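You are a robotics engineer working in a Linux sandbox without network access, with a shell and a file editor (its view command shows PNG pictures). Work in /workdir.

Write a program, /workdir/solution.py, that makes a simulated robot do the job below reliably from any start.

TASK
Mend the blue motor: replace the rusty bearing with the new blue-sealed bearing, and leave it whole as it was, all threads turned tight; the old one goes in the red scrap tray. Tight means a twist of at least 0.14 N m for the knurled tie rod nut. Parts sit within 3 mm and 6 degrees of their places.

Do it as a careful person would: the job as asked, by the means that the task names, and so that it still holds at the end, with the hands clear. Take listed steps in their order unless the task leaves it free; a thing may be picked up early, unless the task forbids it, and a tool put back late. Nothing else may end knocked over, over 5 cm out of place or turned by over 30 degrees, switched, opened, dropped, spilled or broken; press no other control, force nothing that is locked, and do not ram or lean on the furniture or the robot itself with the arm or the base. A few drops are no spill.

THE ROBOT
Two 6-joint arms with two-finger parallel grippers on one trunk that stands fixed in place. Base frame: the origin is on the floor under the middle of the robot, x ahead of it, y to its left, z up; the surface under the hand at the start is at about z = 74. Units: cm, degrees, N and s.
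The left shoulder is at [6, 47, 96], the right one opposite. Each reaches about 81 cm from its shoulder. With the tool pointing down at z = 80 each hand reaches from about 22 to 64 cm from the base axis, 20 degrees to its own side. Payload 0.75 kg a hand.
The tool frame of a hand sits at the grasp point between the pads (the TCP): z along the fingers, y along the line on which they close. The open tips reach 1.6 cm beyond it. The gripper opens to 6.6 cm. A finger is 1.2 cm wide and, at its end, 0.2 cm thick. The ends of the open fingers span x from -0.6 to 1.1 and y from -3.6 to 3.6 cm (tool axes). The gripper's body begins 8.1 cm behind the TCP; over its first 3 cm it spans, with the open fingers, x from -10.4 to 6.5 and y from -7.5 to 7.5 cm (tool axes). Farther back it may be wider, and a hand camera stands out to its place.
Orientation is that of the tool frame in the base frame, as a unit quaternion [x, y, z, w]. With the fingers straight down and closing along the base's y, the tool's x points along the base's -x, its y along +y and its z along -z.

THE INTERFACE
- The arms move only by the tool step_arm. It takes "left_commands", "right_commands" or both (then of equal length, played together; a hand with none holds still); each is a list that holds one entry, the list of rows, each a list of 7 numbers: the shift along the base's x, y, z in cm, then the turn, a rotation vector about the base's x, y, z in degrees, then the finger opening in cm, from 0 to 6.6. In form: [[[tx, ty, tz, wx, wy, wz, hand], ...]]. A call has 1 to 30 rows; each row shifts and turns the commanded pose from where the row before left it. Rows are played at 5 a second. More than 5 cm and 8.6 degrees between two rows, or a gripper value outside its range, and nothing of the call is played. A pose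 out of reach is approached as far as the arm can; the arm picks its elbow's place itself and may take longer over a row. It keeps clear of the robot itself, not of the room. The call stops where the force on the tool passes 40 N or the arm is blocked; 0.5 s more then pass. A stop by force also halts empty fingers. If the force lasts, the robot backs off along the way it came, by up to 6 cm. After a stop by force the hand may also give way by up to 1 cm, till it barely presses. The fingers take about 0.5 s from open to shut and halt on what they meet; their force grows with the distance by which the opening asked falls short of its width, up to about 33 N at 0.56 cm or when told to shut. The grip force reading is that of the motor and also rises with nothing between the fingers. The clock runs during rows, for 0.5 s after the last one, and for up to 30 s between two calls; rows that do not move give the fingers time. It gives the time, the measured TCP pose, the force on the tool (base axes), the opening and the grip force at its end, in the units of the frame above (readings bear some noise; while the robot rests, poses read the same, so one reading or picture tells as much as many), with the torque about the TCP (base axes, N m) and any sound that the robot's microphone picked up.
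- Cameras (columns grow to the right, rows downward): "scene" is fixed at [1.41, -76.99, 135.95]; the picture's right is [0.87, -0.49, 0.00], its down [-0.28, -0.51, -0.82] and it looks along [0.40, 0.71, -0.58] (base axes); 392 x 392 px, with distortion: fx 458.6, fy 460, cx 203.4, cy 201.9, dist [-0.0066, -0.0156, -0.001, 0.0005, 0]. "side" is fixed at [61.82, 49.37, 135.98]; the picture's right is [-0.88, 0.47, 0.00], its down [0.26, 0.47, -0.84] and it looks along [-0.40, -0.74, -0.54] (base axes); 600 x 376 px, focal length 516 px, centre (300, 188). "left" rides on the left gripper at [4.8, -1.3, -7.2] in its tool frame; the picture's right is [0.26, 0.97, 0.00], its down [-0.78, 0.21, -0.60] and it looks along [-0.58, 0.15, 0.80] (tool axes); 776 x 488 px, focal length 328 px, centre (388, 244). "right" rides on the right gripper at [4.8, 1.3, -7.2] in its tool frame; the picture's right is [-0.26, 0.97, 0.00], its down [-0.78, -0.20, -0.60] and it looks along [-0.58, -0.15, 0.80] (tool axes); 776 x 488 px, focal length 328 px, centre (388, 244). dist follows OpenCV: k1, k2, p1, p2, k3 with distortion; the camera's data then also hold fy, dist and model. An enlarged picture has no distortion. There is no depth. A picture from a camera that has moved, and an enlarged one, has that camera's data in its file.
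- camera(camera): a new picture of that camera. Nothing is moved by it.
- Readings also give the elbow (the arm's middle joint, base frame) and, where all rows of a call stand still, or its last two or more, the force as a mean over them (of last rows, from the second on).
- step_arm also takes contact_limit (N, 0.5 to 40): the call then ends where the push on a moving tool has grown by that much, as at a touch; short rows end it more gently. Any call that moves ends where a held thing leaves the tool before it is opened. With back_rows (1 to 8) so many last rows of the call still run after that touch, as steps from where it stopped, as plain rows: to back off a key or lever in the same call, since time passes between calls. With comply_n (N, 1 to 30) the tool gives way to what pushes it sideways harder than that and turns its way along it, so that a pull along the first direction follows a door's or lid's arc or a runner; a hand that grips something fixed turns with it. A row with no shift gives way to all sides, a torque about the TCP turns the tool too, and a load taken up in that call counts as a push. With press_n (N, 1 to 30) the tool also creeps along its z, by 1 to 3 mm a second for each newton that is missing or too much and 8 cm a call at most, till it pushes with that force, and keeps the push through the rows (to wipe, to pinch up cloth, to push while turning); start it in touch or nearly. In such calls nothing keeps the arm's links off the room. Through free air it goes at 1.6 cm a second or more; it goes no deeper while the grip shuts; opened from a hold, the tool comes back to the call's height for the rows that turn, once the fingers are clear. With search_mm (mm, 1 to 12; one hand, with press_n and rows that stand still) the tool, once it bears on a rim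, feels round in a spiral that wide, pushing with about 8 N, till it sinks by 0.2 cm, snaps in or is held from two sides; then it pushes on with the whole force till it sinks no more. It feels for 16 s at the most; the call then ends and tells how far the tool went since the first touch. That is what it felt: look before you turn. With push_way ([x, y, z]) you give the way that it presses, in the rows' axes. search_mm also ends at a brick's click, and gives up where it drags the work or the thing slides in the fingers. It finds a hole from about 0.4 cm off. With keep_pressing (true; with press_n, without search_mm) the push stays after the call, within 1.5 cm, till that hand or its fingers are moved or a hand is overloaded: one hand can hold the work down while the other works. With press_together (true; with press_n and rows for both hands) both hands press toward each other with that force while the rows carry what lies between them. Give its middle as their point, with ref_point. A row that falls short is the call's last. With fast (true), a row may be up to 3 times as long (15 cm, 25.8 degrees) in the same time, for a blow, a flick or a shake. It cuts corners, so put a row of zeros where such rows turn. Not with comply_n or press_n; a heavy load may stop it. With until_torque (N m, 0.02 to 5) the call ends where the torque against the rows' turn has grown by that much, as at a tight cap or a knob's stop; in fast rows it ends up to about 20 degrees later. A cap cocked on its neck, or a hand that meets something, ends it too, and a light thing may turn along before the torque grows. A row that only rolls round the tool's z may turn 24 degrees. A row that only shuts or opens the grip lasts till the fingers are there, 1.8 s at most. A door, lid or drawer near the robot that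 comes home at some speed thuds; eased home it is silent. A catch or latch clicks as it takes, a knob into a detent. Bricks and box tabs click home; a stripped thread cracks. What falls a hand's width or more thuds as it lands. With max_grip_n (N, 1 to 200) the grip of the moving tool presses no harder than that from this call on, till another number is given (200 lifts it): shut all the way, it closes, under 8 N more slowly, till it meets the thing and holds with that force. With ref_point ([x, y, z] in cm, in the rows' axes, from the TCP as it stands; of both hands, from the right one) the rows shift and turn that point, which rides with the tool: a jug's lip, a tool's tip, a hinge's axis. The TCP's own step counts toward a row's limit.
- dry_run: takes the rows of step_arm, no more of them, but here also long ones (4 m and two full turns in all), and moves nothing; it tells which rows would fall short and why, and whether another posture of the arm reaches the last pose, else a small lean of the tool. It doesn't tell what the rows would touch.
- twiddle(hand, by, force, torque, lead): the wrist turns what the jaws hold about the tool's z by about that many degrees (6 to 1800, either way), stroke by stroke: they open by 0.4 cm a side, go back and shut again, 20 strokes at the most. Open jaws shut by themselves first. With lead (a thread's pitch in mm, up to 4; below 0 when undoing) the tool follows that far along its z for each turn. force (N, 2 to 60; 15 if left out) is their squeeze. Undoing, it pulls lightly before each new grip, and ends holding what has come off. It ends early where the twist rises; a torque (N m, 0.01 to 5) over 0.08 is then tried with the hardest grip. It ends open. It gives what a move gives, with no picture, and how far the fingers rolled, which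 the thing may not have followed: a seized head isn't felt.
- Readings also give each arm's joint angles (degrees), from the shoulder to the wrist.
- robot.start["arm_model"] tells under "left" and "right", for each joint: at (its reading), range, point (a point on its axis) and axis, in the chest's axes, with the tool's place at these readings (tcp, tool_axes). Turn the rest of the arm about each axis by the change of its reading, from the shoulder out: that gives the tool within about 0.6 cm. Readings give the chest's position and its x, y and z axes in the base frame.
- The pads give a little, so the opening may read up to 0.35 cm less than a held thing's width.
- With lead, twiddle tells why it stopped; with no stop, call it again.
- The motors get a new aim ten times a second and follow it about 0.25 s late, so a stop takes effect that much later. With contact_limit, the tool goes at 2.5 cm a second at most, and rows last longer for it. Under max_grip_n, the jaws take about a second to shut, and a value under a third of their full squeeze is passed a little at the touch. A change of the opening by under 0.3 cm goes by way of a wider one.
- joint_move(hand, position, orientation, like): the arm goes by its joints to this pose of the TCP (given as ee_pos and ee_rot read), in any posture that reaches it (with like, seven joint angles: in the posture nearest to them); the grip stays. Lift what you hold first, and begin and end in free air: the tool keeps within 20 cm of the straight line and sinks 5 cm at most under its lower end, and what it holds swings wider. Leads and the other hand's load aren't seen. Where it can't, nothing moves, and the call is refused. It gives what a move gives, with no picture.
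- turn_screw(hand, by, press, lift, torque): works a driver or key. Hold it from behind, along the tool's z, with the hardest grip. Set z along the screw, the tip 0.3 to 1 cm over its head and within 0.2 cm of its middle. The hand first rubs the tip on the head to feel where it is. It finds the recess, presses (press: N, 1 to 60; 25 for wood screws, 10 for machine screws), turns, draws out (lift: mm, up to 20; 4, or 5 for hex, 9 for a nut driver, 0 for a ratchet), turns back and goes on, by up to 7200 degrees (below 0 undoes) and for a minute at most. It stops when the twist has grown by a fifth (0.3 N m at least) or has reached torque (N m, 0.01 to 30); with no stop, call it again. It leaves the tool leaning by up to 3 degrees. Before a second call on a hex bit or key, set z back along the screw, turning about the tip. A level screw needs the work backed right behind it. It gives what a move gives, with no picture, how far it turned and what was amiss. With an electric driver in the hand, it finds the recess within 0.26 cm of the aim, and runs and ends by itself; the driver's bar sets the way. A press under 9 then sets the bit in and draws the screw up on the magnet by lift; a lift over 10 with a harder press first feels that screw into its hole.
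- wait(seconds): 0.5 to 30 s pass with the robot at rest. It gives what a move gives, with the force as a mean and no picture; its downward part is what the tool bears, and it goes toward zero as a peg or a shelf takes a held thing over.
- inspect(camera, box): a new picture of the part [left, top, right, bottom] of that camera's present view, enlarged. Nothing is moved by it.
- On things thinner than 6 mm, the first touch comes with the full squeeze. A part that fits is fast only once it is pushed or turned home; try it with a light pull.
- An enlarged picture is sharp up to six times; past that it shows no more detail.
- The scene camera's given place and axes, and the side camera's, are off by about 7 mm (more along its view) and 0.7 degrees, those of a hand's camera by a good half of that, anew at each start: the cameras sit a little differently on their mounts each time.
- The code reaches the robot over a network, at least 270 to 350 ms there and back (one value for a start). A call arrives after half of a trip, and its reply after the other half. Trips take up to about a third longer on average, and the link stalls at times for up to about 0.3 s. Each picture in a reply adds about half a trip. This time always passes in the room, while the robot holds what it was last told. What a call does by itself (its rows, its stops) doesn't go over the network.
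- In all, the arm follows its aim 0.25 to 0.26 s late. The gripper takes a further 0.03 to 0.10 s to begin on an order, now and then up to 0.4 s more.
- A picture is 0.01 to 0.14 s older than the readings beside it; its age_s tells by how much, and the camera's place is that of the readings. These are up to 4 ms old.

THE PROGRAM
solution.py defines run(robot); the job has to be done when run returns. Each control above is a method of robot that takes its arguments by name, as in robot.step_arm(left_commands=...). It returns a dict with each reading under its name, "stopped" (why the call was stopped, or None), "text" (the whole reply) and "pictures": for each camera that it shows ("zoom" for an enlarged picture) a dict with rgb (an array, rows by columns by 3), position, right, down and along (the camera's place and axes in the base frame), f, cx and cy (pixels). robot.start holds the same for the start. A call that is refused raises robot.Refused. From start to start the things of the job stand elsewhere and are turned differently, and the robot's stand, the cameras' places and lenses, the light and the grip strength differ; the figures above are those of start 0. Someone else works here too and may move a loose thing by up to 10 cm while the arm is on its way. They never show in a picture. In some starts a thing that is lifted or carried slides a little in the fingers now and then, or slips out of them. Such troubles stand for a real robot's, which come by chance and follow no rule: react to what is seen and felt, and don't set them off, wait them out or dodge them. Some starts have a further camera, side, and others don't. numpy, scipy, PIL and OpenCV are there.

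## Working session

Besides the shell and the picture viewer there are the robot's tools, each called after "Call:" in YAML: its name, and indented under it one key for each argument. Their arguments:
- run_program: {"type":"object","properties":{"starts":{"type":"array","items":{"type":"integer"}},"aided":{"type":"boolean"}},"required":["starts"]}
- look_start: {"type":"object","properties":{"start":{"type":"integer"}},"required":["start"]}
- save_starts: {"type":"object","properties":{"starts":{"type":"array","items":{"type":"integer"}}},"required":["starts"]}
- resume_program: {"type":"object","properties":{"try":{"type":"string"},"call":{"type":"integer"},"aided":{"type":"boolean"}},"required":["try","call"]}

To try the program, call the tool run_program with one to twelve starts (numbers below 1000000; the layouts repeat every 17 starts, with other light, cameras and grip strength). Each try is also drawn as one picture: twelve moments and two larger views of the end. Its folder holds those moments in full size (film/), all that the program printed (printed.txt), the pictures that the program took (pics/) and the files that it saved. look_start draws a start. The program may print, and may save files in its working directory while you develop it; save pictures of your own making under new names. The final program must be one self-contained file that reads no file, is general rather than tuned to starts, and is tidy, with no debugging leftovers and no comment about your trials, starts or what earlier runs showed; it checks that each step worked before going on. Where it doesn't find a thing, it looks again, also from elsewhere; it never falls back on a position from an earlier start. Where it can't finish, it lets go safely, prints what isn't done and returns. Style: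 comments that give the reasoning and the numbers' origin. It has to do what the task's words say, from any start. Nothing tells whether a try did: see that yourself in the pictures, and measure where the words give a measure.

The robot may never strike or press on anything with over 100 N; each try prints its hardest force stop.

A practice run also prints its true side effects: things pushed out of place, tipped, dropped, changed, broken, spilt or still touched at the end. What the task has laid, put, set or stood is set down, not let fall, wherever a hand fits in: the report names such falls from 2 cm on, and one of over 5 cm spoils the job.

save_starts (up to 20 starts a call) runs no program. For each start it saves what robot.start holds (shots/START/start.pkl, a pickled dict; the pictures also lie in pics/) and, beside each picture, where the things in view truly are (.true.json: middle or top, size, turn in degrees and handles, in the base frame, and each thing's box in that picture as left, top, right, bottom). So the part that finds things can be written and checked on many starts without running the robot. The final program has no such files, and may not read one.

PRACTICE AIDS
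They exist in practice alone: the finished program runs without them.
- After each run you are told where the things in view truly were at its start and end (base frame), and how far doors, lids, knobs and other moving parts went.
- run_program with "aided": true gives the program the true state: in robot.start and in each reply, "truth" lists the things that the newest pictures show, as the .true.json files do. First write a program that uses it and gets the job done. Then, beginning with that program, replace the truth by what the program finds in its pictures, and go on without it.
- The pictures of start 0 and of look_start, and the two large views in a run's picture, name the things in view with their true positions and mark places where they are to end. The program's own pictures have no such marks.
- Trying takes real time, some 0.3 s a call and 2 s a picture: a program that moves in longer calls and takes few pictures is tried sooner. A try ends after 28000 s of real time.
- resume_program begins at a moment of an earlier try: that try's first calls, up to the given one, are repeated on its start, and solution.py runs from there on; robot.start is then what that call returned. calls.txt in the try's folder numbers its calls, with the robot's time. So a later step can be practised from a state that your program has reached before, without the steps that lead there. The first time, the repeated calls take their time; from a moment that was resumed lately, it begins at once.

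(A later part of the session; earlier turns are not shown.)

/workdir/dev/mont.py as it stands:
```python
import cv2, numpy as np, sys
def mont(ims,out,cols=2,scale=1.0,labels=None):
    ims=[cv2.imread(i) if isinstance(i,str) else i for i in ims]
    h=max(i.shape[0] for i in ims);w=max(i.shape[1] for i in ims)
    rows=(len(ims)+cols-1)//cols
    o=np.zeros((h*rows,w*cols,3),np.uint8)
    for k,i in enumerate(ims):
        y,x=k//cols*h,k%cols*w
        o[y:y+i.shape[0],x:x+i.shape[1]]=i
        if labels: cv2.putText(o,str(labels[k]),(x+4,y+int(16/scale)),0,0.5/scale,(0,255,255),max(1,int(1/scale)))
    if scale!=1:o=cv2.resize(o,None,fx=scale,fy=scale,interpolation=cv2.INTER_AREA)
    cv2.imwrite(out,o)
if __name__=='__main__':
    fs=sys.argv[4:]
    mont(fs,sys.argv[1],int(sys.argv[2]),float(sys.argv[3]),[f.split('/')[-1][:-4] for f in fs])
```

View /workdir/pics/m.png

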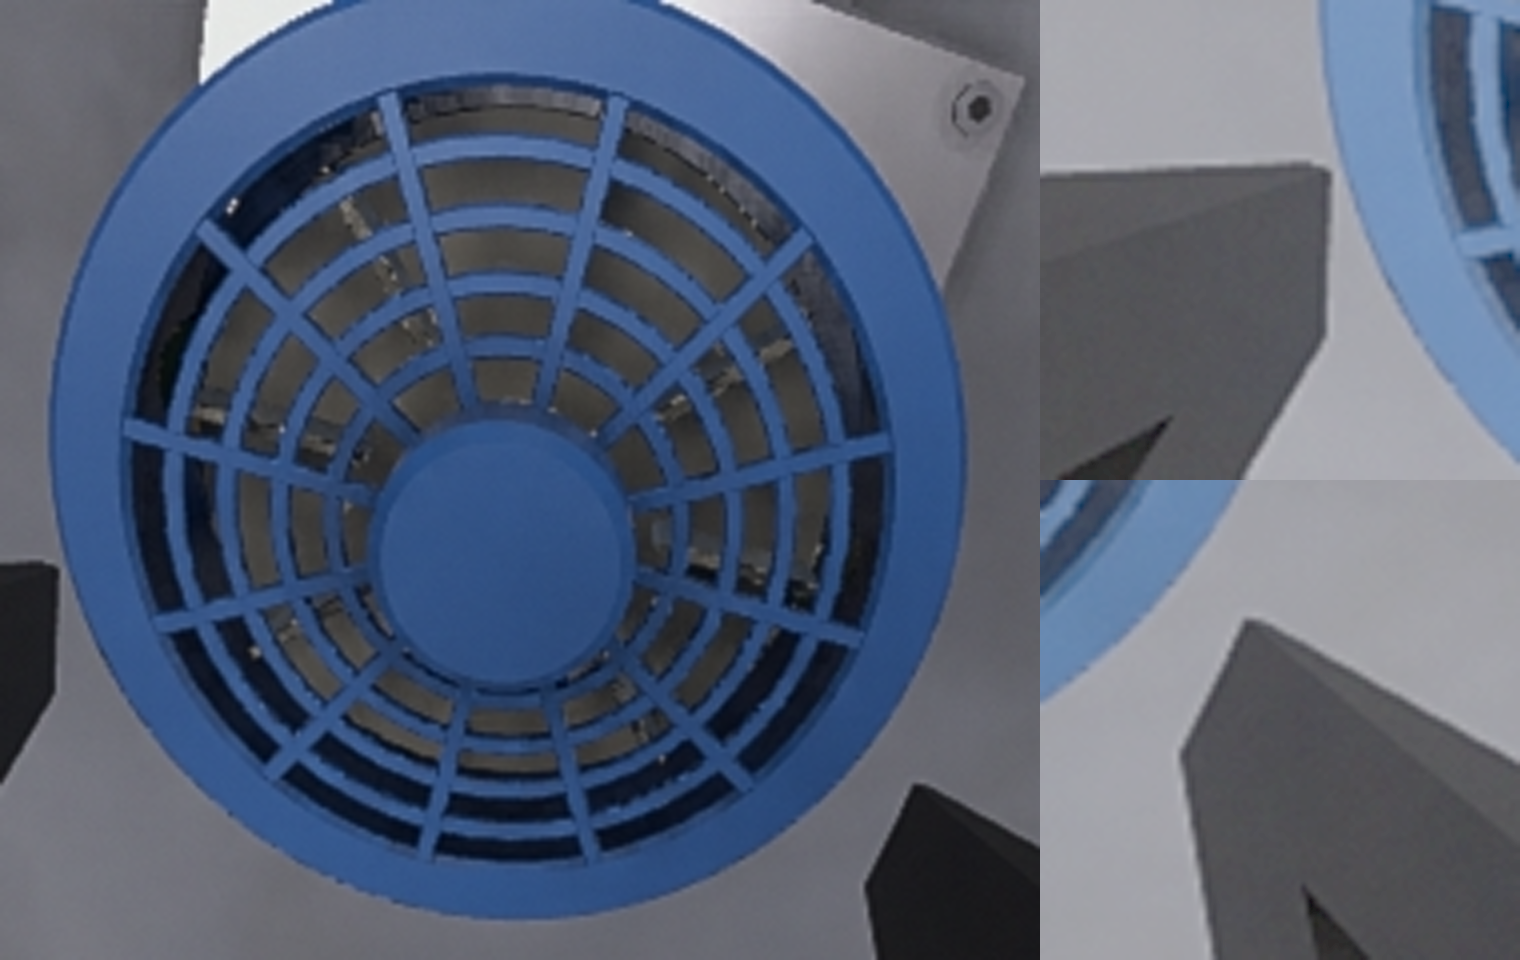

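```bash
cd /workdir; cat > dev/vis0.py <<'E'
import numpy as np, cv2, pickle
from scipy.spatial.transform import Rotation as Ro
from scipy.ndimage import map_coordinates
from scipy.optimize import least_squares
class Cam:
    def __init__(s,p):
        s.rgb=np.asarray(p['rgb']);s.c=np.array(p['position'],float)
        M=np.array([p['right'],p['down'],p['along']],float)
        u,_,v=np.linalg.svd(M);s.R=u@v
        s.f=p['f'];s.cx=p['cx'];s.cy=p['cy']
    def proj(s,P):
        q=(P-s.c)@s.R.T
        return np.stack([s.cx+s.f*q[...,0]/q[...,2],s.cy+s.f*q[...,1]/q[...,2]],-1)
    def ray(s,uv):
        uv=np.asarray(uv,float)
        d=np.stack([(uv[...,0]-s.cx)/s.f,(uv[...,1]-s.cy)/s.f,np.ones(uv.shape[:-1])],-1)@s.R
        return d
    def hit(s,uv,z):
        d=s.ray(uv);return s.c+d*((z-s.c[2])/d[...,2])[...,None]
def rv(v): return Ro.from_rotvec(np.radians(v)).as_matrix()
def samp(img,uv):
    return map_coordinates(img,[uv[...,1]-0.5,uv[...,0]-0.5],order=1,mode='nearest')
def search(img,uv,n,rng,pol):
    t=np.arange(-rng-1,rng+1.01,0.5)
    pr=samp(img,uv[:,None]+n[:,None]*t[None,:,None])
    g=(pr[:,2:]-pr[:,:-2]); t=t[1:-1]
    g=np.where(pol[:,None]==0,np.abs(g),g*pol[:,None])
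    k=np.argmax(g[:,1:-1]*np.exp(-0.5*(t[1:-1]/rng)**2),1)+1
    i=np.arange(len(k));a,b,c=g[i,k-1],g[i,k],g[i,k+1]
    d=np.clip(0.5*(a-c)/np.minimum(a-2*b+c,-1e-6),-1,1)
    return t[k]+0.5*d,b
E
cat > dev/cal1.py <<'E'
import sys; sys.path.insert(0,'dev')
from vis0 import *
L=pickle.load(open('runs/003_start2/log.pkl','rb'))
cams=[Cam(r['pictures']['left']) for r in L]
# unwrap helper for one picture
def blue(rgb):
    f=rgb.astype(np.float32);return cv2.GaussianBlur(f[...,2]-f[...,0],(0,0),0.7)
def pts(x,r,z,a):
    P=np.stack([r*np.cos(a),r*np.sin(a),z+0*a],-1)
    return P@rv(x[3:6]).T+x[:3]
for ci in [3,4,6]:
    cam=cams[ci];B=blue(cam.rgb)
    m=(B>35).astype(np.uint8);m=cv2.morphologyEx(m,cv2.MORPH_CLOSE,np.ones((9,9)))
    cs,_=cv2.findContours(m,cv2.RETR_EXTERNAL,cv2.CHAIN_APPROX_NONE);c=max(cs,key=cv2.contourArea)[:,0]
    P=cam.hit(c+0.5,90.2);(x0,y0),rr=cv2.minEnclosingCircle(P[:,:2].astype(np.float32))
    x=np.array([x0,y0,90.2,0,0,0]);print(x0,y0,rr)
    a=np.linspace(0,2*np.pi,120,endpoint=False)
    R=np.r_[a*0+6.15,a*0+5.0];Z=np.r_[a*0-0.1,a*0-0.1];A=np.r_[a,a];pol=np.r_[a*0-1,a*0+1]
    for it,rng in enumerate([10,6,4,3,2]):
        uv=cam.proj(pts(x,R,Z,A));tg=cam.proj(pts(x,R,Z,A+1e-3))-uv;n=np.stack([-tg[:,1],tg[:,0]],1);n/=np.linalg.norm(n,axis=1)[:,None]
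        n*=np.sign(np.sum(n*(cam.proj(pts(x,R+.01,Z,A))-uv),1))[:,None]
        d,s=search(B,uv,n,rng,pol);ok=(s>8)&(uv[:,1]>3)
        if it==0: ok&=R>6
        tgt=uv+n*d[:,None]
        def res(y):
            RR=np.where(R>6,R,y[5])
            return np.r_[np.sum((cam.proj(pts(np.r_[y[:5],0],RR,Z,A))-tgt)*n,1)[ok],y[3:5]*(1 if it==0 else 0.01),(y[5]-5)*1]
        so=least_squares(res,np.r_[x[:5],R[-1]],loss='soft_l1',f_scale=0.3);x[:5]=so.x[:5];R[R<6]=so.x[5]
    print(np.round(so.x,3),np.std(so.fun))
    rr,aa=np.meshgrid(np.arange(0,7,0.01),np.radians(np.arange(0,360,1)))
    uv=cam.proj(pts(x,rr,0*rr,aa)).astype(np.float32)
    U=cv2.remap(cam.rgb,uv[...,0]-.5,uv[...,1]-.5,cv2.INTER_CUBIC)
    cv2.imwrite(f'pics/u{ci}.png',U[...,::-1])
E
python3 dev/cal1.py; python3 dev/mont.py pics/m.png 2 1 pics/u{3,4,6}.png
```

```text
37.346012115478516 14.734776496887207 5.924023151397705
[37.654 14.753 89.176  1.9   -2.102  5.085] 0.2225053246506529
37.17510223388672 14.624021530151367 5.85599422454834
[37.479 14.657 89.235  1.951 -2.18   5.08 ] 0.2152672909480152
36.9562873840332 15.626958847045898 6.014019012451172
[36.755 14.968 89.274  1.485 -1.565  5.08 ] 0.29888020774871177
```

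View /workdir/pics/m.png

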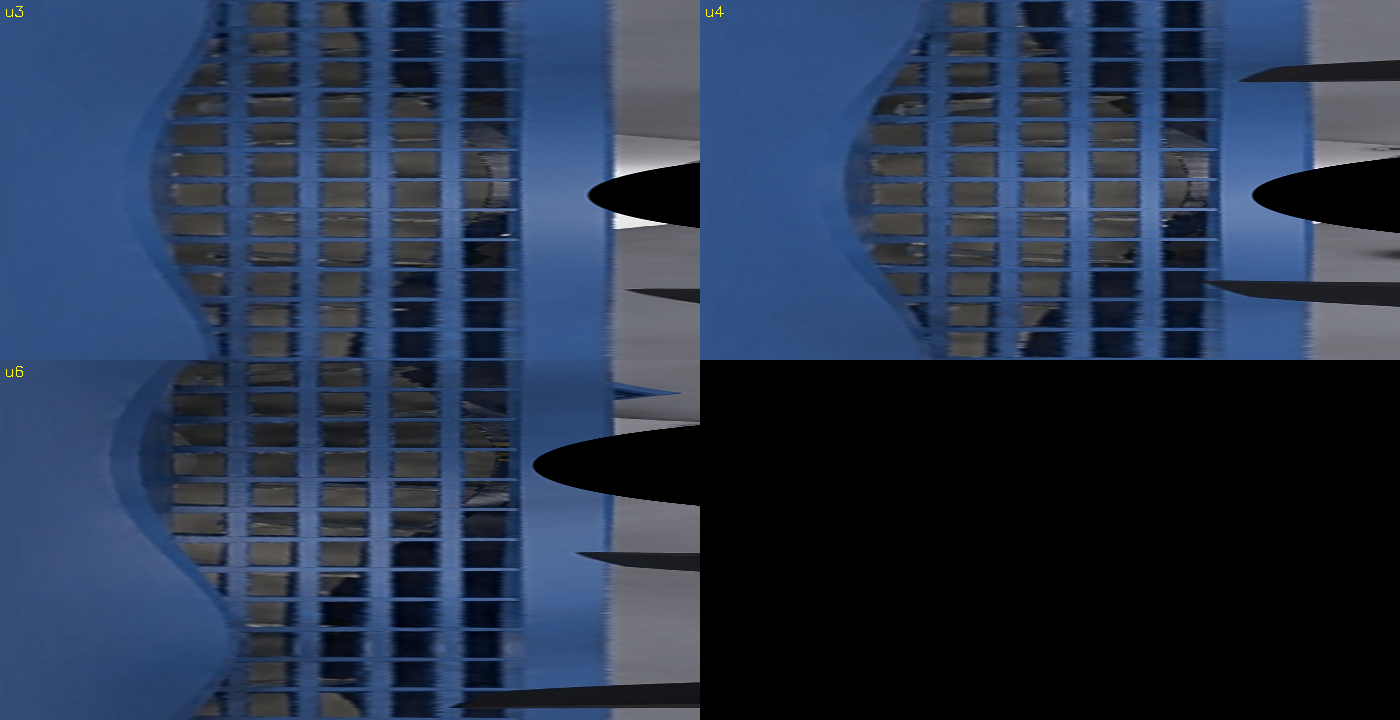

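```bash
cd /workdir; cat > dev/cal2.py <<'E'
import sys; sys.path.insert(0,'dev')
from vis0 import *
def blue(rgb):
    f=rgb.astype(np.float32);return cv2.GaussianBlur(f[...,2]-f[...,0],(0,0),0.7)
def pts(x,r,z,a):
    P=np.stack([r*np.cos(a),r*np.sin(a),z+0*a],-1)
    return P@rv(x[3:6]).T+x[:3]
def fitcowl(cam,z0=89.3):
    B=blue(cam.rgb);dark=cv2.dilate((cv2.morphologyEx((cam.rgb.max(2)<55).astype(np.uint8),cv2.MORPH_OPEN,np.ones((11,11)))),np.ones((11,11))).astype(np.float32)
    m=(B>35).astype(np.uint8);m=cv2.morphologyEx(m,cv2.MORPH_CLOSE,np.ones((9,9)))
    cs,_=cv2.findContours(m,cv2.RETR_EXTERNAL,cv2.CHAIN_APPROX_NONE);c=max(cs,key=cv2.contourArea)[:,0]
    P=cam.hit(c+0.5,z0)[:,:2]
    rs=np.random.default_rng(0);best=None
    for _ in range(500):
        q=P[rs.choice(len(P),3,replace=False)]
        try: s=np.linalg.solve(np.c_[2*q,np.ones(3)],(q**2).sum(1))
        except: continue
        r=np.sqrt(s[2]+s[:2]@s[:2])
        if not 5.6<r<6.7: continue
        n=(np.abs(np.linalg.norm(P-s[:2],axis=1)-r)<0.08).sum()
        if best is None or n>best[0]:best=(n,s[:2],r)
    c=np.r_[best[1],z0];c=cam.c+(c-cam.c)*6.15/best[2]
    x=np.r_[c,0,0,0]
    a=np.linspace(0,2*np.pi,120,endpoint=False)+0.026
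    R=np.r_[a*0+6.15,a*0+5.08];Z=np.r_[a*0-0.1,a*0-0.1];A=np.r_[a,a];pol=np.r_[a*0-1,a*0+1]
    for it,rng in enumerate([6,5,4,3,2,2,2]):
        if it==4:
            for rr in (2.37,3.08,3.8,4.51):
                R=np.r_[R,a*0+rr-.1,a*0+rr+.1];Z=np.r_[Z,a*0-.05,a*0-.05];A=np.r_[A,a,a];pol=np.r_[pol,a*0+1,a*0-1]
        uv=cam.proj(pts(x,R,Z,A));tg=cam.proj(pts(x,R,Z,A+1e-3))-uv;n=np.stack([-tg[:,1],tg[:,0]],1);n/=np.linalg.norm(n,axis=1)[:,None]
        n*=np.sign(np.sum(n*(cam.proj(pts(x,R+.01,Z,A))-uv),1))[:,None]
        d,s=search(B,uv,n,rng,pol);ok=(s>8)&(uv[:,1]>3)&(samp(dark,uv)<.1)
        tgt=uv+n*d[:,None]
        def res(y):
            return np.r_[np.sum((cam.proj(pts(np.r_[y[:5],0],R,Z,A))-tgt)*n,1)[ok],y[3:5]*0.01]
        so=least_squares(res,x[:5],loss='cauchy',f_scale=0.4);x[:5]=so.x[:5]
    rr,aa=np.meshgrid(np.arange(2.6,5,0.02),np.radians(np.arange(0,360,.5)))
    uv=cam.proj(pts(x,rr,0*rr,aa));v=samp(B,uv).mean(1)
    yaw=np.degrees(np.angle(np.sum(v*np.exp(12j*aa[:,0]))))/12
    x[5]=yaw
    return x,np.median(np.abs(so.fun))
if __name__=='__main__':
    L=pickle.load(open('runs/003_start2/log.pkl','rb'))
    lines=open('runs/003_start2/printed.txt').read().split('\n')[1:]
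    np.set_printoptions(suppress=True,precision=2,linewidth=200)
    for r,l in zip(L,lines):
        cam=Cam(r['pictures']['left']);x,e=fitcowl(cam)
        cmd=np.array(l.split('[')[1].split(']')[0].split(),float);err=np.array(l.split('[')[2].split(']')[0].split(),float);p=cmd+err
        D=rv(np.r_[x[3:5],0])@rv([0,0,x[5]])
        cor=p+D.T@(x[:3]-p)
        print(cmd,x,'corr',cor,'%.2f'%e,l.split('F ')[1].split(']')[0])
E
python3 dev/cal2.py
```

```text
[ 33.  15. 104.] [37.93 14.82 89.29  1.57 -2.42 -0.63] corr [37.3  14.45 89.11] 0.56 [-0.5, -0.6, 2.7
[ 33.  15. 104.] [37.93 14.83 89.29  1.77 -2.41 -0.67] corr [37.31 14.41 89.11] 0.57 [0.8, 0.5, 3.2
[ 33.  15. 100.] [37.78 14.7  89.35  1.78 -2.35 -0.85] corr [37.33 14.42 89.18] 0.59 [2.0, -0.1, 3.7
[ 37.  15. 100.] [37.67 14.75 89.22  1.93 -1.49 -0.85] corr [37.4  14.4  89.21] 0.53 [-6.6, 6.2, -3.6
[37. 15. 96.] [37.5  14.66 89.27  1.85 -1.57 -1.18] corr [37.32 14.44 89.27] 0.51 [0.6, -1.3, 2.5
[37. 15. 96.] [37.07 14.65 89.29  1.94 -1.58 -1.25] corr [36.9  14.42 89.31] 0.55 [-6.0, 4.7, -1.9
[37. 15. 96.] [36.76 14.95 89.31  2.02 -1.51 -1.  ] corr [36.6  14.71 89.33] 0.64 [-6.0, 5.5, -2.8
[ 37.  15. 100.] [37.92 15.05 89.24  1.71 -1.67 -0.82] corr [37.63 14.76 89.22] 0.50 [0.4, -0.7, -2.7
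[ 37.  15. 100.] [37.92 15.5  89.2   1.74 -1.39 -0.68] corr [37.67 15.2  89.18] 0.54 [-0.7, 1.4, -3.2
[ 37.  15. 100.] [37.61 14.76 89.24  1.94 -1.51 -0.84] corr [37.36 14.43 89.24] 0.52 [4.1, -4.2, -0.3
[ 37.2  15.  100. ] [37.61 14.77 89.23  1.8  -1.51 -0.94] corr [37.36 14.46 89.23] 0.52 [-1.5, 2.0, -3.6
[ 37.4  15.  100. ] [37.64 14.78 89.23  1.82 -1.53 -0.9 ] corr [37.38 14.46 89.23] 0.51 [-3.1, 3.4, -3.4
[ 37.6  15.  100. ] [37.65 14.74 89.21  2.01 -1.45 -0.96] corr [37.4  14.37 89.22] 0.51 [-5.1, 4.2, -3.2
[ 37.8  15.  100. ] [37.64 14.78 89.22  1.87 -1.41 -0.88] corr [37.38 14.43 89.23] 0.53 [-6.3, 5.7, -2.4
[ 38.  15. 100.] [37.66 14.79 89.19  1.93 -1.43 -0.87] corr [37.4  14.42 89.21] 0.54 [-6.1, 6.2, -2.8
[ 37.8  15.  100. ] [37.66 14.78 89.19  1.95 -1.44 -0.88] corr [37.4  14.41 89.21] 0.54 [0.4, -0.9, 0.3
[ 37.6  15.  100. ] [37.65 14.78 89.19  1.84 -1.43 -0.96] corr [37.39 14.43 89.21] 0.54 [3.3, -3.1, 2.5
[ 37.4  15.  100. ] [37.62 14.75 89.21  1.95 -1.35 -0.9 ] corr [37.39 14.39 89.23] 0.54 [3.8, -4.8, 1.5
[ 37.2  15.  100. ] [37.63 14.75 89.2   2.03 -1.49 -0.85] corr [37.37 14.38 89.22] 0.53 [6.2, -6.2, 0.4
[ 37.  15. 100.] [37.62 14.76 89.19  1.9  -1.54 -0.88] corr [37.36 14.43 89.2 ] 0.53 [8.7, -7.3, 1.1
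[ 42.  10. 100.] [37.56 14.83 89.24  1.31 -1.48 -0.57] corr [37.25 14.54 89.25] 0.49 [-8.7, 9.3, -4.3
[ 32.  20. 100.] [37.66 14.62 89.23  1.75 -2.41 -1.15] corr [37.33 14.41 89.17] 0.51 [5.7, -4.7, 1.8
[ 42.  20. 100.] [37.4  14.77 89.04  3.03 -0.51 -0.46] corr [37.35 14.16 89.37] 0.57 [-7.7, 5.0, -2.9
[ 32.  10. 100.] [37.85 14.69 89.53  2.01 -2.65 -0.8 ] corr [37.32 14.4  89.1 ] 0.61 [-3.9, 6.1, -1.4
```

```bash
cd /workdir; cat > dev/kin0.py <<'E'
import numpy as np
from scipy.spatial.transform import Rotation as Ro
class Kin:
    def __init__(s,start,side):
        m=start['arm_model'][side];J=[0,1,3,4,5,6]
        s.at=np.array(m['at'])[J];s.pt=np.array(m['point'])[J]+start['chest position'];s.ax=np.array(m['axis'])[J]
        s.ax/=np.linalg.norm(s.ax,axis=1)[:,None]
        s.tcp=np.array(m['tcp'])+start['chest position'];u,_,v=np.linalg.svd(np.array(m['tool_axes']).T);s.R0=u@v
        s.rng=np.array(m['range'])[J]
    def fk(s,q):
        R=np.eye(3);t=np.zeros(3);ax=[];pt=[]
        for i in range(6):
            ax.append(R@s.ax[i]);pt.append(R@s.pt[i]+t)
            Q=Ro.from_rotvec(s.ax[i]*np.radians(q[i]-s.at[i])).as_matrix()
            t=t+R@(s.pt[i]-Q@s.pt[i]);R=R@Q
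        p=R@s.tcp+t;ax=np.array(ax)
        return p,R@s.R0,np.vstack([np.cross(ax,p-np.array(pt)).T*np.pi/180,ax.T])
    def ik(s,p,R,q):
        q=np.array(q,float)
        for _ in range(60):
            pp,RR,J=s.fk(q);e=np.r_[p-pp,Ro.from_matrix(R@RR.T).as_rotvec(degrees=True)]
            d=np.linalg.solve(J.T@J+1e-5*np.eye(6),J.T@e);q+=d*min(1,15/np.abs(d).max())
            if np.abs(e).max()<1e-4:break
        return q
E
cat > dev/cal3.py <<'E'
import sys,pickle; sys.path.insert(0,'dev')
from kin0 import *
np.set_printoptions(suppress=True,precision=2,linewidth=200,floatmode='fixed',sign=' ')
st=pickle.load(open('shots/2/start.pkl','rb'));K=Kin(st,'left')
p,R,_=K.fk(K.at);print(p,st['left_ee_pos'],Ro.from_matrix(R).as_quat(),st['left_ee_rot'])
yaws=[0]*5+[-45,-90,45,90]+[0]*15
DOWN=np.diag([-1.,1,-1]);prev=K.at
for l,y in zip(open('runs/003_start2/printed.txt').read().split('\n')[1:],yaws):
    g=[np.array(x.split(']')[0].replace(',',' ').split(),float) for x in l.split('[')[1:]]
    q=g[5][[0,1,3,4,5,6]];Rc=Ro.from_euler('z',y,degrees=True).as_matrix()@DOWN
    qc=K.ik(g[0],Rc,q);qm=K.ik(g[0]+g[1],Ro.from_rotvec(g[2],degrees=True).as_matrix()@Rc,q)
    J=K.fk(qm)[2].copy();J[:3]*=180/np.pi/100
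    print('move',qm-prev,'cmd-meas',qc-qm,'tau',J.T@np.r_[g[3],g[4]]);prev=qm
E
python3 dev/cal3.py
```

```text
[  30.47   18.01  110.12] [30.47, 18.02, 110.11] [ 0.00  1.00  0.01 -0.00] [0.001, 1.0, 0.006, -0.004]
move [ -0.13   5.70   3.23   0.05 -10.24  -0.08] cmd-meas [ 0.10  0.76 -0.18  0.03 -0.16  0.20] tau [ 0.30 -0.86 -0.59  0.20  0.22  0.02]
move [ 0.00 -0.00  0.10 -0.00 -0.10  0.00] cmd-meas [ 0.10  0.76 -0.28  0.03 -0.06  0.20] tau [-0.35 -1.15 -0.82 -0.14  0.14 -0.04]
move [-0.03  0.68  6.81  0.00 -7.49 -0.03] cmd-meas [ 0.13  0.65 -0.22  0.03 -0.01  0.23] tau [-0.59 -1.27 -1.22 -0.26 -0.07 -0.02]
move [-3.61  5.34 -6.71 -0.04  1.87 -3.50] cmd-meas [-0.19  0.61 -1.20  0.07  0.52 -0.20] tau [ 0.17  1.05  2.97  0.13  1.61  0.03]
move [-0.08  0.96  5.11 -0.08 -6.71 -0.15] cmd-meas [-0.12  0.91 -0.46  0.15  0.11 -0.05] tau [ 0.20 -0.90 -0.89  0.10 -0.07  0.01]
move [ -0.31   0.57   0.05   0.85   0.52 -45.29] cmd-meas [ 0.20  0.35 -0.51 -0.73 -0.39  0.25] tau [ 0.46  0.64  2.36  0.08  1.31  0.01]
move [ -0.08   0.41  -0.61   0.19   0.96 -45.01] cmd-meas [ 0.28 -0.06  0.10 -0.95 -1.37  0.27] tau [ 0.20  1.04  2.77  0.15  1.42  0.01]
move [  0.50  -0.58  -5.21  -1.56   5.85 135.15] cmd-meas [-0.23 -0.74 -0.53  0.69 -0.15  0.10] tau [ 0.13  1.12  0.50  0.00 -0.28 -0.04]
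move [ 0.11 -0.02 -0.56 -0.29  0.84 45.23] cmd-meas [-0.34 -0.73  0.04  0.96 -1.02 -0.13] tau [-0.19  1.28  1.20 -0.07  0.19 -0.02]
move [ -0.22  -0.25   0.60   0.98  -1.02 -89.91] cmd-meas [-0.12 -0.47 -0.59 -0.02  0.07 -0.22] tau [-0.07  0.41 -1.20  0.03 -1.09  0.05]
move [-0.01  0.01 -0.07 -0.00  0.06 -0.01] cmd-meas [-0.30 -0.20 -0.94 -0.02  0.15 -0.40] tau [-0.16  1.42  1.55 -0.04  0.39  0.02]
move [-0.08 -0.11 -0.16 -0.15 -0.15 -0.07] cmd-meas [-0.40  0.20 -1.20  0.13  0.44 -0.51] tau [-0.05  1.20  1.93 -0.02  0.76 -0.01]
move [-0.35  0.03 -0.49  0.14  0.17 -0.37] cmd-meas [-0.23  0.46 -1.15 -0.00  0.41 -0.33] tau [ 0.28  0.95  2.23  0.14  1.08  0.03]
move [-0.17 -0.01 -0.47 -0.00  0.19 -0.27] cmd-meas [-0.24  0.75 -1.11 -0.00  0.36 -0.24] tau [ 0.20  0.63  2.54  0.11  1.59  0.02]
move [-0.14  0.36 -0.57 -0.00  0.22 -0.14] cmd-meas [-0.28  0.69 -0.98 -0.00  0.29 -0.28] tau [-0.00  0.73  2.63 -0.00  1.56 -0.01]
move [-0.02  0.03 -0.06 -0.00  0.03 -0.02] cmd-meas [-0.08  0.37 -0.48 -0.00  0.11 -0.08] tau [ 0.19 -0.07 -0.27  0.10 -0.16 -0.03]
move [ 0.01  0.06 -0.02  0.00  0.10  0.01] cmd-meas [ 0.09  0.02 -0.02 -0.00 -0.13  0.09] tau [-0.07 -0.78 -1.61 -0.01 -0.74 -0.00]
move [ 0.08  0.04  0.23  0.00  0.02  0.08] cmd-meas [ 0.19 -0.31  0.18 -0.00 -0.29  0.19] tau [ 0.33 -0.27 -1.66  0.13 -1.04 -0.03]
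move [ 0.18 -0.14  0.53  0.14 -0.26  0.17] cmd-meas [ 0.19 -0.46  0.08 -0.15 -0.18  0.21] tau [-0.03  0.23 -2.05 -0.02 -1.67 -0.01]
move [ 0.15 -0.01  0.57 -0.14 -0.14  0.17] cmd-meas [ 0.22 -0.74 -0.07 -0.01 -0.18  0.22] tau [-0.48  0.06 -2.78 -0.24 -2.08 -0.02]
move [  0.02  15.34 -25.15  -0.01   8.96   0.03] cmd-meas [ 0.08  0.47 -1.60 -0.00  0.98  0.08] tau [-0.14  1.60  3.44 -0.03  2.38  0.00]
move [  0.21 -29.04  43.87  -0.14 -14.40   0.33] cmd-meas [ 0.16 -0.57 -0.05  0.13  0.05  0.03] tau [-0.28 -0.26 -2.27 -0.18 -1.31 -0.03]
move [ -9.02  13.47 -19.65   0.13   5.62  -9.04] cmd-meas [-0.03  0.41 -0.50 -0.00  0.09 -0.13] tau [ 0.28  0.76  2.77  0.10  1.66  0.00]
move [18.16  0.29  0.39 -0.11 -0.17 17.88] cmd-meas [-0.16  0.57 -1.57  0.12  0.48  0.03] tau [-0.11  0.46  2.17  0.01  1.54 -0.03]
```

```bash
cd /workdir; cat > dev/cal4.py <<'E'
import sys,pickle; sys.path.insert(0,'dev')
from vis0 import *
np.set_printoptions(suppress=True,precision=3,linewidth=200)
st=pickle.load(open('shots/2/start.pkl','rb'))
for side in ['left','right']:
  for s in range(4):
    st=pickle.load(open(f'shots/{s}/start.pkl','rb'))
    cam=Cam(st['pictures'][side]);R=Ro.from_quat(st[side+'_ee_rot']).as_matrix();p=np.array(st[side+'_ee_pos'])
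    print(R.T@(cam.c-p),(cam.R@R).ravel())
st=pickle.load(open('shots/2/start.pkl','rb'));side='left'
cam=Cam(st['pictures'][side]);R=Ro.from_quat(st[side+'_ee_rot']).as_matrix();p=np.array(st[side+'_ee_pos'])
cam.c=R.T@(cam.c-p);cam.R=cam.R@R
uv=np.array([[264,141.5],[263.7,173],[479,196],[466.7,221.5]])
P=np.array([[.6,-3.29,1.6],[-.6,-3.29,1.6],[.6,3.29,1.6],[-.6,3.29,1.6]])
so=least_squares(lambda d:(cam.proj(P-d)-uv).ravel(),np.zeros(3));print(so.x,so.fun)
E
python3 dev/cal4.py; python3 dev/mont.py pics/m.png 4 0.5 shots/{0,1,3,4,5,6}/pics/000_{left,right}.png
```

```text
[ 4.841 -1.358 -7.281] [ 0.257  0.966  0.    -0.776  0.207 -0.596 -0.576  0.153  0.803]
[ 4.79  -1.321 -7.233] [ 0.257  0.966 -0.001 -0.776  0.205 -0.597 -0.576  0.154  0.802]
[ 4.865 -1.323 -7.248] [ 0.256  0.967  0.001 -0.776  0.206 -0.596 -0.577  0.152  0.803]
[ 4.853 -1.298 -7.26 ] [ 0.257  0.966 -0.001 -0.777  0.206 -0.595 -0.575  0.154  0.804]
[ 4.873  1.286 -7.325] [-0.255  0.967  0.002 -0.775 -0.204 -0.598 -0.578 -0.154  0.802]
[ 4.816  1.236 -7.329] [-0.256  0.967  0.001 -0.776 -0.205 -0.596 -0.576 -0.153  0.803]
[ 4.863  1.277 -7.31 ] [-0.256  0.967  0.002 -0.775 -0.204 -0.598 -0.577 -0.154  0.802]
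[ 4.85   1.31  -7.293] [-0.256  0.967  0.    -0.777 -0.206 -0.595 -0.575 -0.153  0.803]
[-0.321  0.602 -0.379] [ 0.967 -2.385 -0.299  4.009  0.895 -3.473 -1.769  2.116]
```

View /workdir/pics/m.png

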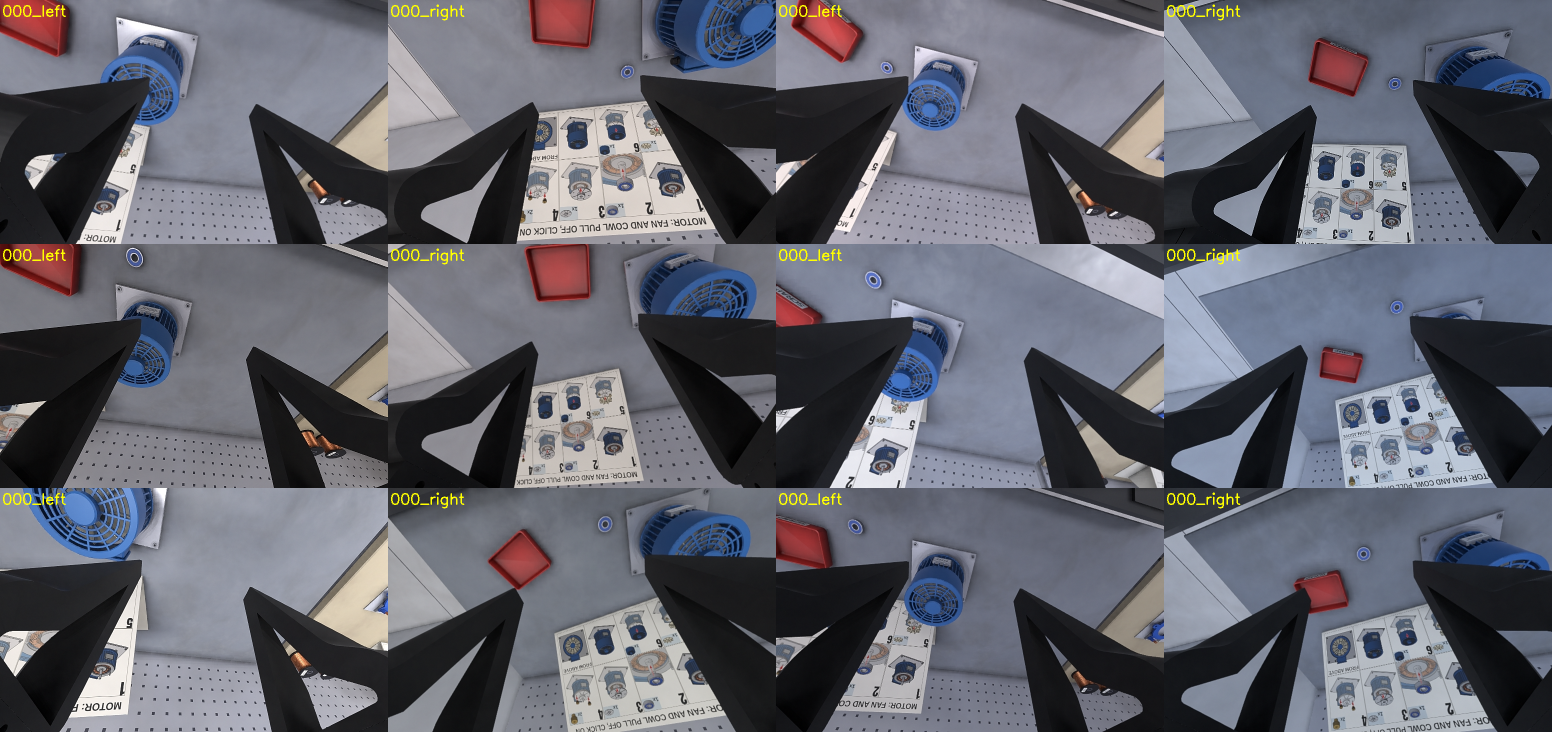

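```bash
cd /workdir; cat > dev/base0.py <<'E'
import numpy as np, pickle, cv2
from scipy.spatial.transform import Rotation as Ro
np.set_printoptions(suppress=True,precision=2,linewidth=200)
DOWN=np.diag([-1.,1,-1])
def rz(a): return Ro.from_euler('z',a,degrees=True).as_matrix()
def rv(v): return Ro.from_rotvec(np.radians(v)).as_matrix()
def rvec(R): return Ro.from_matrix(R).as_rotvec(degrees=True)
LOG=[]
class Arm:
    def __init__(s,robot,side):
        s.r=robot;s.side=side;s.up(robot.start);s.cp=s.p.copy();s.cR=s.R.copy();s.w=6.6
    def up(s,r):
        s.last=r
        s.p=np.array(r[s.side+'_ee_pos'],float);s.R=Ro.from_quat(r[s.side+'_ee_rot']).as_matrix()
    def rep(s,r,tag=''):
        s.up(r)
        extra=[l for l in r['text'].split('\n') if not l.startswith(('left','right','chest','clock'))]
        print(tag,'t%.1f'%r['clock'],'p',s.p,'err',s.p-s.cp,rvec(s.R@s.cR.T).round(1),'F',r[s.side+'_force'],r[s.side+'_ft_torque'],'w',r[s.side+'_gripper_width'],r[s.side+'_gripper_force'],r['stopped'],extra)
        LOG.append(dict(tag=tag,cp=s.cp.copy(),cR=s.cR.copy(),r=r))
        return r
    def cmd(s,p,R=None,w=None,step=2.5,hold=1,tag='',**kw):
        if w is not None:s.w=w
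        if R is None:R=s.cR
        d=np.array(p)-s.cp;v=rvec(R@s.cR.T)
        n=int(max(1,np.ceil(np.linalg.norm(d)/step),np.ceil(np.linalg.norm(v)/8)))
        rows=[[*(d/n),*(v/n),s.w]]*n+[[0,0,0,0,0,0,s.w]]*hold
        r=s.r.step_arm(**{s.side+'_commands':[[list(map(float,x)) for x in rows]]},**kw)
        s.cp=np.array(p,float);s.cR=R
        return s.rep(r,tag)
    def pic(s,box=None,cam=None,tag=''):
        cam=cam or s.side
        r=s.r.inspect(camera=cam,box=box) if box else s.r.camera(camera=cam)
        LOG.append(dict(tag=tag,pic=list(r['pictures'].values())[0],cam=cam,truth=r.get('truth'),last=s.last))
        return r
def dump(): pickle.dump(LOG,open('log.pkl','wb'))
E
cat dev/base0.py > solution.py; cat >> solution.py <<'E'
def run(robot):
    a=Arm(robot,'left');b=Arm(robot,'right')
    a.cmd((32,30,90),DOWN)
    for w in [6.6,5,3,1.5,0.4,0]:
        a.cmd(a.cp,w=w,hold=4);a.pic([194,90,582,334],tag=f'w{w}')
    a.cmd((32,15,104),w=6.6);a.cmd((30,2,100))
    b.cmd((30,-22,106));b.cmd((30,-10,98),rv([55,0,0])@rz(90)@DOWN)
    b.pic();
    a.cmd(a.cp,rz(90)@DOWN);b.pic()
    dump();print('\n'*5)
E
```

```text
(no output)
```

Call:
run_program:
  starts: [2]
  aided: true

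```text
start 2: the program ran to its end; ended at 34 s after 20 calls; force stops 0; side effects: none; picture: runs/004_start2/film.png
truly, at the start (base frame, cm): blue-sealed bearing middle [38.3, 0.1, 74.5], turned 3.0 degrees; end shield middle [37.0, 15.0, 85.0], turned -90.0 degrees; knurled tie rod nut middle [37.0, 19.5, 85.6], turned -90.0 degrees; knurled tie rod nut middle [37.0, 10.5, 85.6], turned -90.0 degrees; cream fan middle [37.0, 15.0, 88.3], turned -90.0 degrees; blue fan cowl middle [37.0, 15.0, 87.5], turned -90.0 degrees; scrap top [33.8, -16.3, 74.4], turned -65.0 degrees; red scrap tray middle [33.8, -16.3, 75.5], turned -65.0 degrees
truly, at the end (base frame, cm): blue-sealed bearing middle [38.3, 0.1, 74.5], turned 3.0 degrees; end shield middle [37.0, 15.0, 85.0], turned -90.0 degrees; knurled tie rod nut middle [37.0, 19.5, 85.6], turned -90.0 degrees; knurled tie rod nut middle [37.0, 10.5, 85.6], turned -90.0 degrees; cream fan middle [37.0, 15.0, 88.3], turned -90.0 degrees; blue fan cowl middle [37.0, 15.0, 87.5], turned -90.0 degrees; scrap top [33.8, -16.3, 74.4], turned -65.0 degrees; red scrap tray middle [33.8, -16.3, 75.5], turned -65.0 degrees; leaflet middle [70.9, -8.0, 87.3], turned -90.0 degrees
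 t3.0 p [31.74 30.25 90.71] err [-0.26  0.25  0.71] [-0.5 -0.5 -0.1] F [-0.5, -0.7, 2.8] [0.19, 0.17, 0.0] w 6.58 0.1 None []
 t4.9 p [31.72 30.26 90.67] err [-0.28  0.26  0.67] [-0.5 -0.5 -0.1] F [0.1, -1.2, 3.0] [0.15, 0.15, 0.0] w 6.58 0.1 None []
 t7.5 p [31.77 30.25 90.61] err [-0.23  0.25  0.61] [-0.5 -0.5 -0.1] F [2.1, -0.1, 3.3] [0.17, 0.08, -0.02] w 4.99 0.0 None []
 t10.1 p [31.73 30.29 90.52] err [-0.27  0.29  0.52] [-0.5 -0.5 -0.1] F [1.3, -1.6, 2.3] [0.13, 0.12, -0.03] w 2.98 0.0 None []
 t12.5 p [31.71 30.3  90.49] err [-0.29  0.3   0.49] [-0.5 -0.5 -0.1] F [-0.5, 0.5, 1.6] [0.08, 0.04, -0.03] w 1.49 0.0 None []
 t15.1 p [31.69 30.31 90.47] err [-0.31  0.31  0.47] [-0.5 -0.3 -0.1] F [-0.2, -0.4, 1.6] [0.09, 0.0, -0.03] w 0.41 0.1 None []
 t17.5 p [31.67 30.31 90.46] err [-0.33  0.31  0.46] [-0.5 -0.3 -0.1] F [-1.3, -0.1, 0.7] [-0.03, -0.15, -0.03] w 0.0 25.6 None []
 t20.9 p [ 31.92  15.13 103.95] err [-0.08  0.13 -0.05] [ 0.   0.2 -0.2] F [-5.6, 6.3, -4.2] [-0.19, -0.06, -0.03] w 6.58 0.0 None []
 t22.6 p [ 31.67   8.14 101.85] err [1.67 6.14 1.85] [ 0.  -0.3  1.3] F [-4.7, 14.1, -0.7] [-1.15, 0.09, 0.01] w 6.58 0.1 None []
 t25.2 p [ 30.02 -21.89 105.9 ] err [ 0.02  0.11 -0.1 ] [-0.2  0.7 -0. ] F [4.7, 6.2, 2.4] [-0.21, 0.1, 0.02] w 6.58 0.0 None []
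 t28.9 p [ 29.82 -10.18  98.33] err [-0.18 -0.18  0.33] [-0.3  0.9  1.2] F [-3.4, -2.4, 1.4] [-0.11, -0.17, -0.08] w 6.58 0.0 None []
 t32.9 p [ 30.71   7.23 101.48] err [0.71 5.23 1.48] [ 1.5 -0.3 -0.2] F [-4.2, 6.1, -3.5] [-0.17, 0.0, -0.01] w 6.58 0.0 None []
```

```bash
cd /workdir; d=$(ls -d runs/* | tail -1); ls $d/pics/*.png; python3 dev/mont.py pics/m.png 2 1 $(ls $d/pics/*zoom.png | sed -n '1p;3p;4p;6p') $(ls $d/pics/*right.png | tail -2); python3 -c "
import cv2,numpy as np
x=cv2.imread('pics/m.png');cv2.imwrite('pics/m.png',(255*(x/255.)**0.6).astype(np.uint8))"
```

```text
runs/004_start2/pics/000_left.png
runs/004_start2/pics/000_right.png
runs/004_start2/pics/000_scene.png
runs/004_start2/pics/000_side.png
runs/004_start2/pics/003_zoom.png
runs/004_start2/pics/006_zoom.png
runs/004_start2/pics/008_zoom.png
runs/004_start2/pics/011_zoom.png
runs/004_start2/pics/013_zoom.png
runs/004_start2/pics/015_zoom.png
runs/004_start2/pics/022_right.png
runs/004_start2/pics/025_right.png
```

View /workdir/pics/m.png

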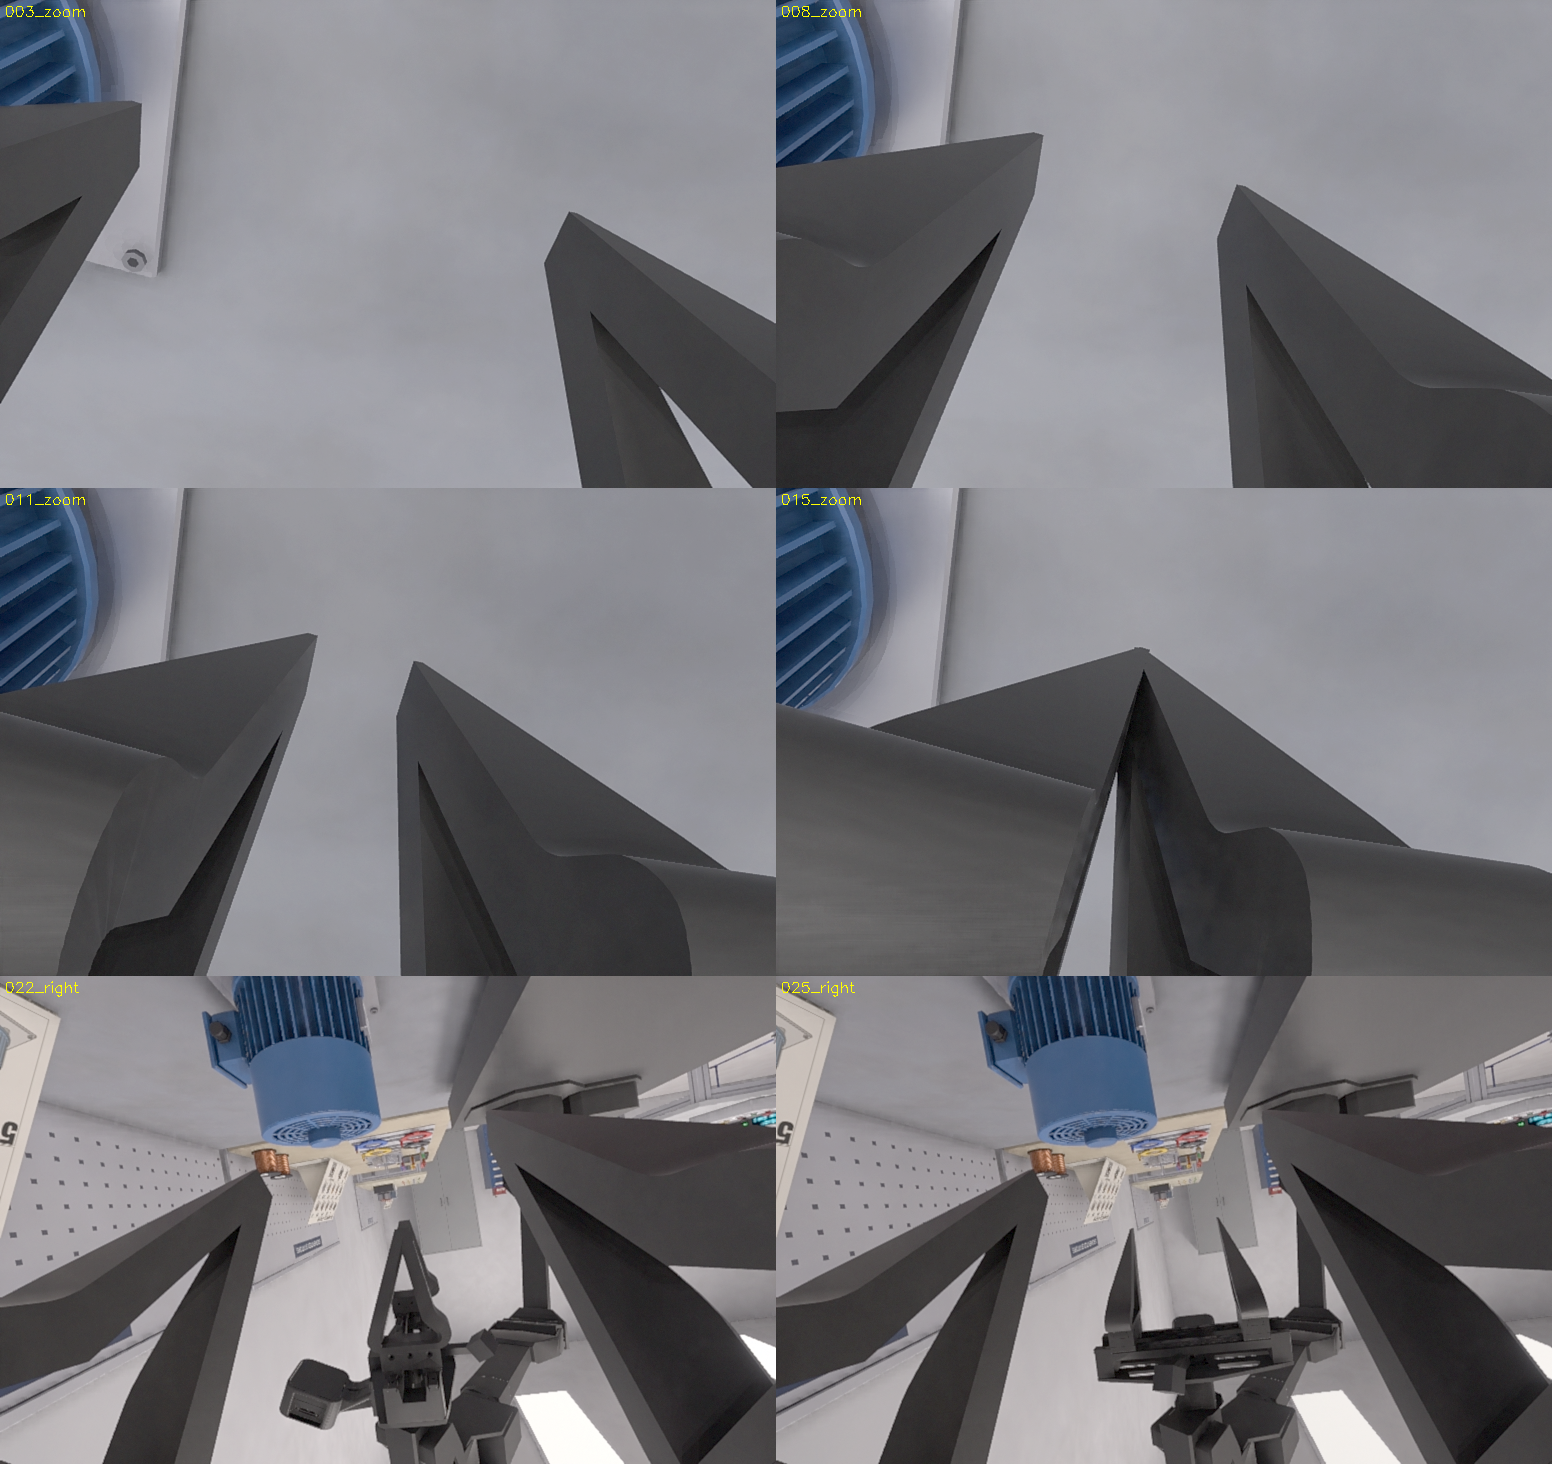

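```bash
cd /workdir; cat > dev/cal5.py <<'E'
import sys,pickle; sys.path.insert(0,'dev')
from vis0 import *
np.set_printoptions(suppress=True,precision=3,linewidth=200)
L=[l for l in pickle.load(open('runs/004_start2/log.pkl','rb')) if 'pic' in l]
obs={0:[(141.5,103),(139.5,166),(570,211),(544,263)],2:[(267,135),(259,194),(462,184),(441,240)],3:[(318,147),(306,207),(415,172),(397,228)]}
cams={}
for k in obs:
    cam=Cam(L[k]['pic']);st=L[k]['last'];R=Ro.from_quat(st['left_ee_rot']).as_matrix();p=np.array(st['left_ee_pos'])
    cam.c=R.T@(cam.c-p);cam.R=cam.R@R;cams[k]=(cam,st['left_gripper_width']);print(cam.c,cam.f,cam.cx,cam.cy)
def res(x):
    o=[]
    for k in obs:
        cam,w=cams[k];cam.c=np.array([4.85,-1.3,-7.27]);h=w/2+x[5]
        P=np.array([[x[0],-h,x[1]],[x[2],-h,x[3]],[x[0],h,x[1]],[x[2],h,x[3]]])-[0,x[4],0]
        o.append((cam.proj(P@rv(x[6:9]).T)-obs[k]).ravel())
    return np.r_[np.concatenate(o),x[6:9]]
so=least_squares(res,[.6,1.6,-.6,1.6,0,0,0,0,0]);print(so.x,so.fun)
E
python3 dev/cal5.py; python3 - <<'E'
import cv2,numpy as np
a=cv2.imread('/workdir/runs/004_start2/pics/022_right.png')[230:400,330:500];b=cv2.imread('/workdir/runs/004_start2/pics/025_right.png')[230:400,320:500]
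x=cv2.resize(np.hstack([a,b]),None,fx=4,fy=4,interpolation=cv2.INTER_CUBIC)
cv2.imwrite('/workdir/pics/m.png',(255*(x/255.)**0.6).astype(np.uint8))
E
```

```text
[ 4.86  -1.317 -7.219] 656.9 388.0 308.0
[ 4.89  -1.288 -7.239] 656.9 388.0 308.0
[ 4.88  -1.288 -7.239] 656.9 388.0 308.0
[ 0.819  1.924 -0.205  1.96   0.588  0.001 -0.24  -0.     0.163] [ 0.212 -0.284  0.011  0.486  0.366  0.393  0.045  0.241  1.082 -0.42  -0.706  0.725 -0.093 -0.303  0.249 -1.53  -0.085  0.697 -0.77  -0.58  -0.139  0.249 -0.251  0.288 -0.24  -0.     0.163]
```

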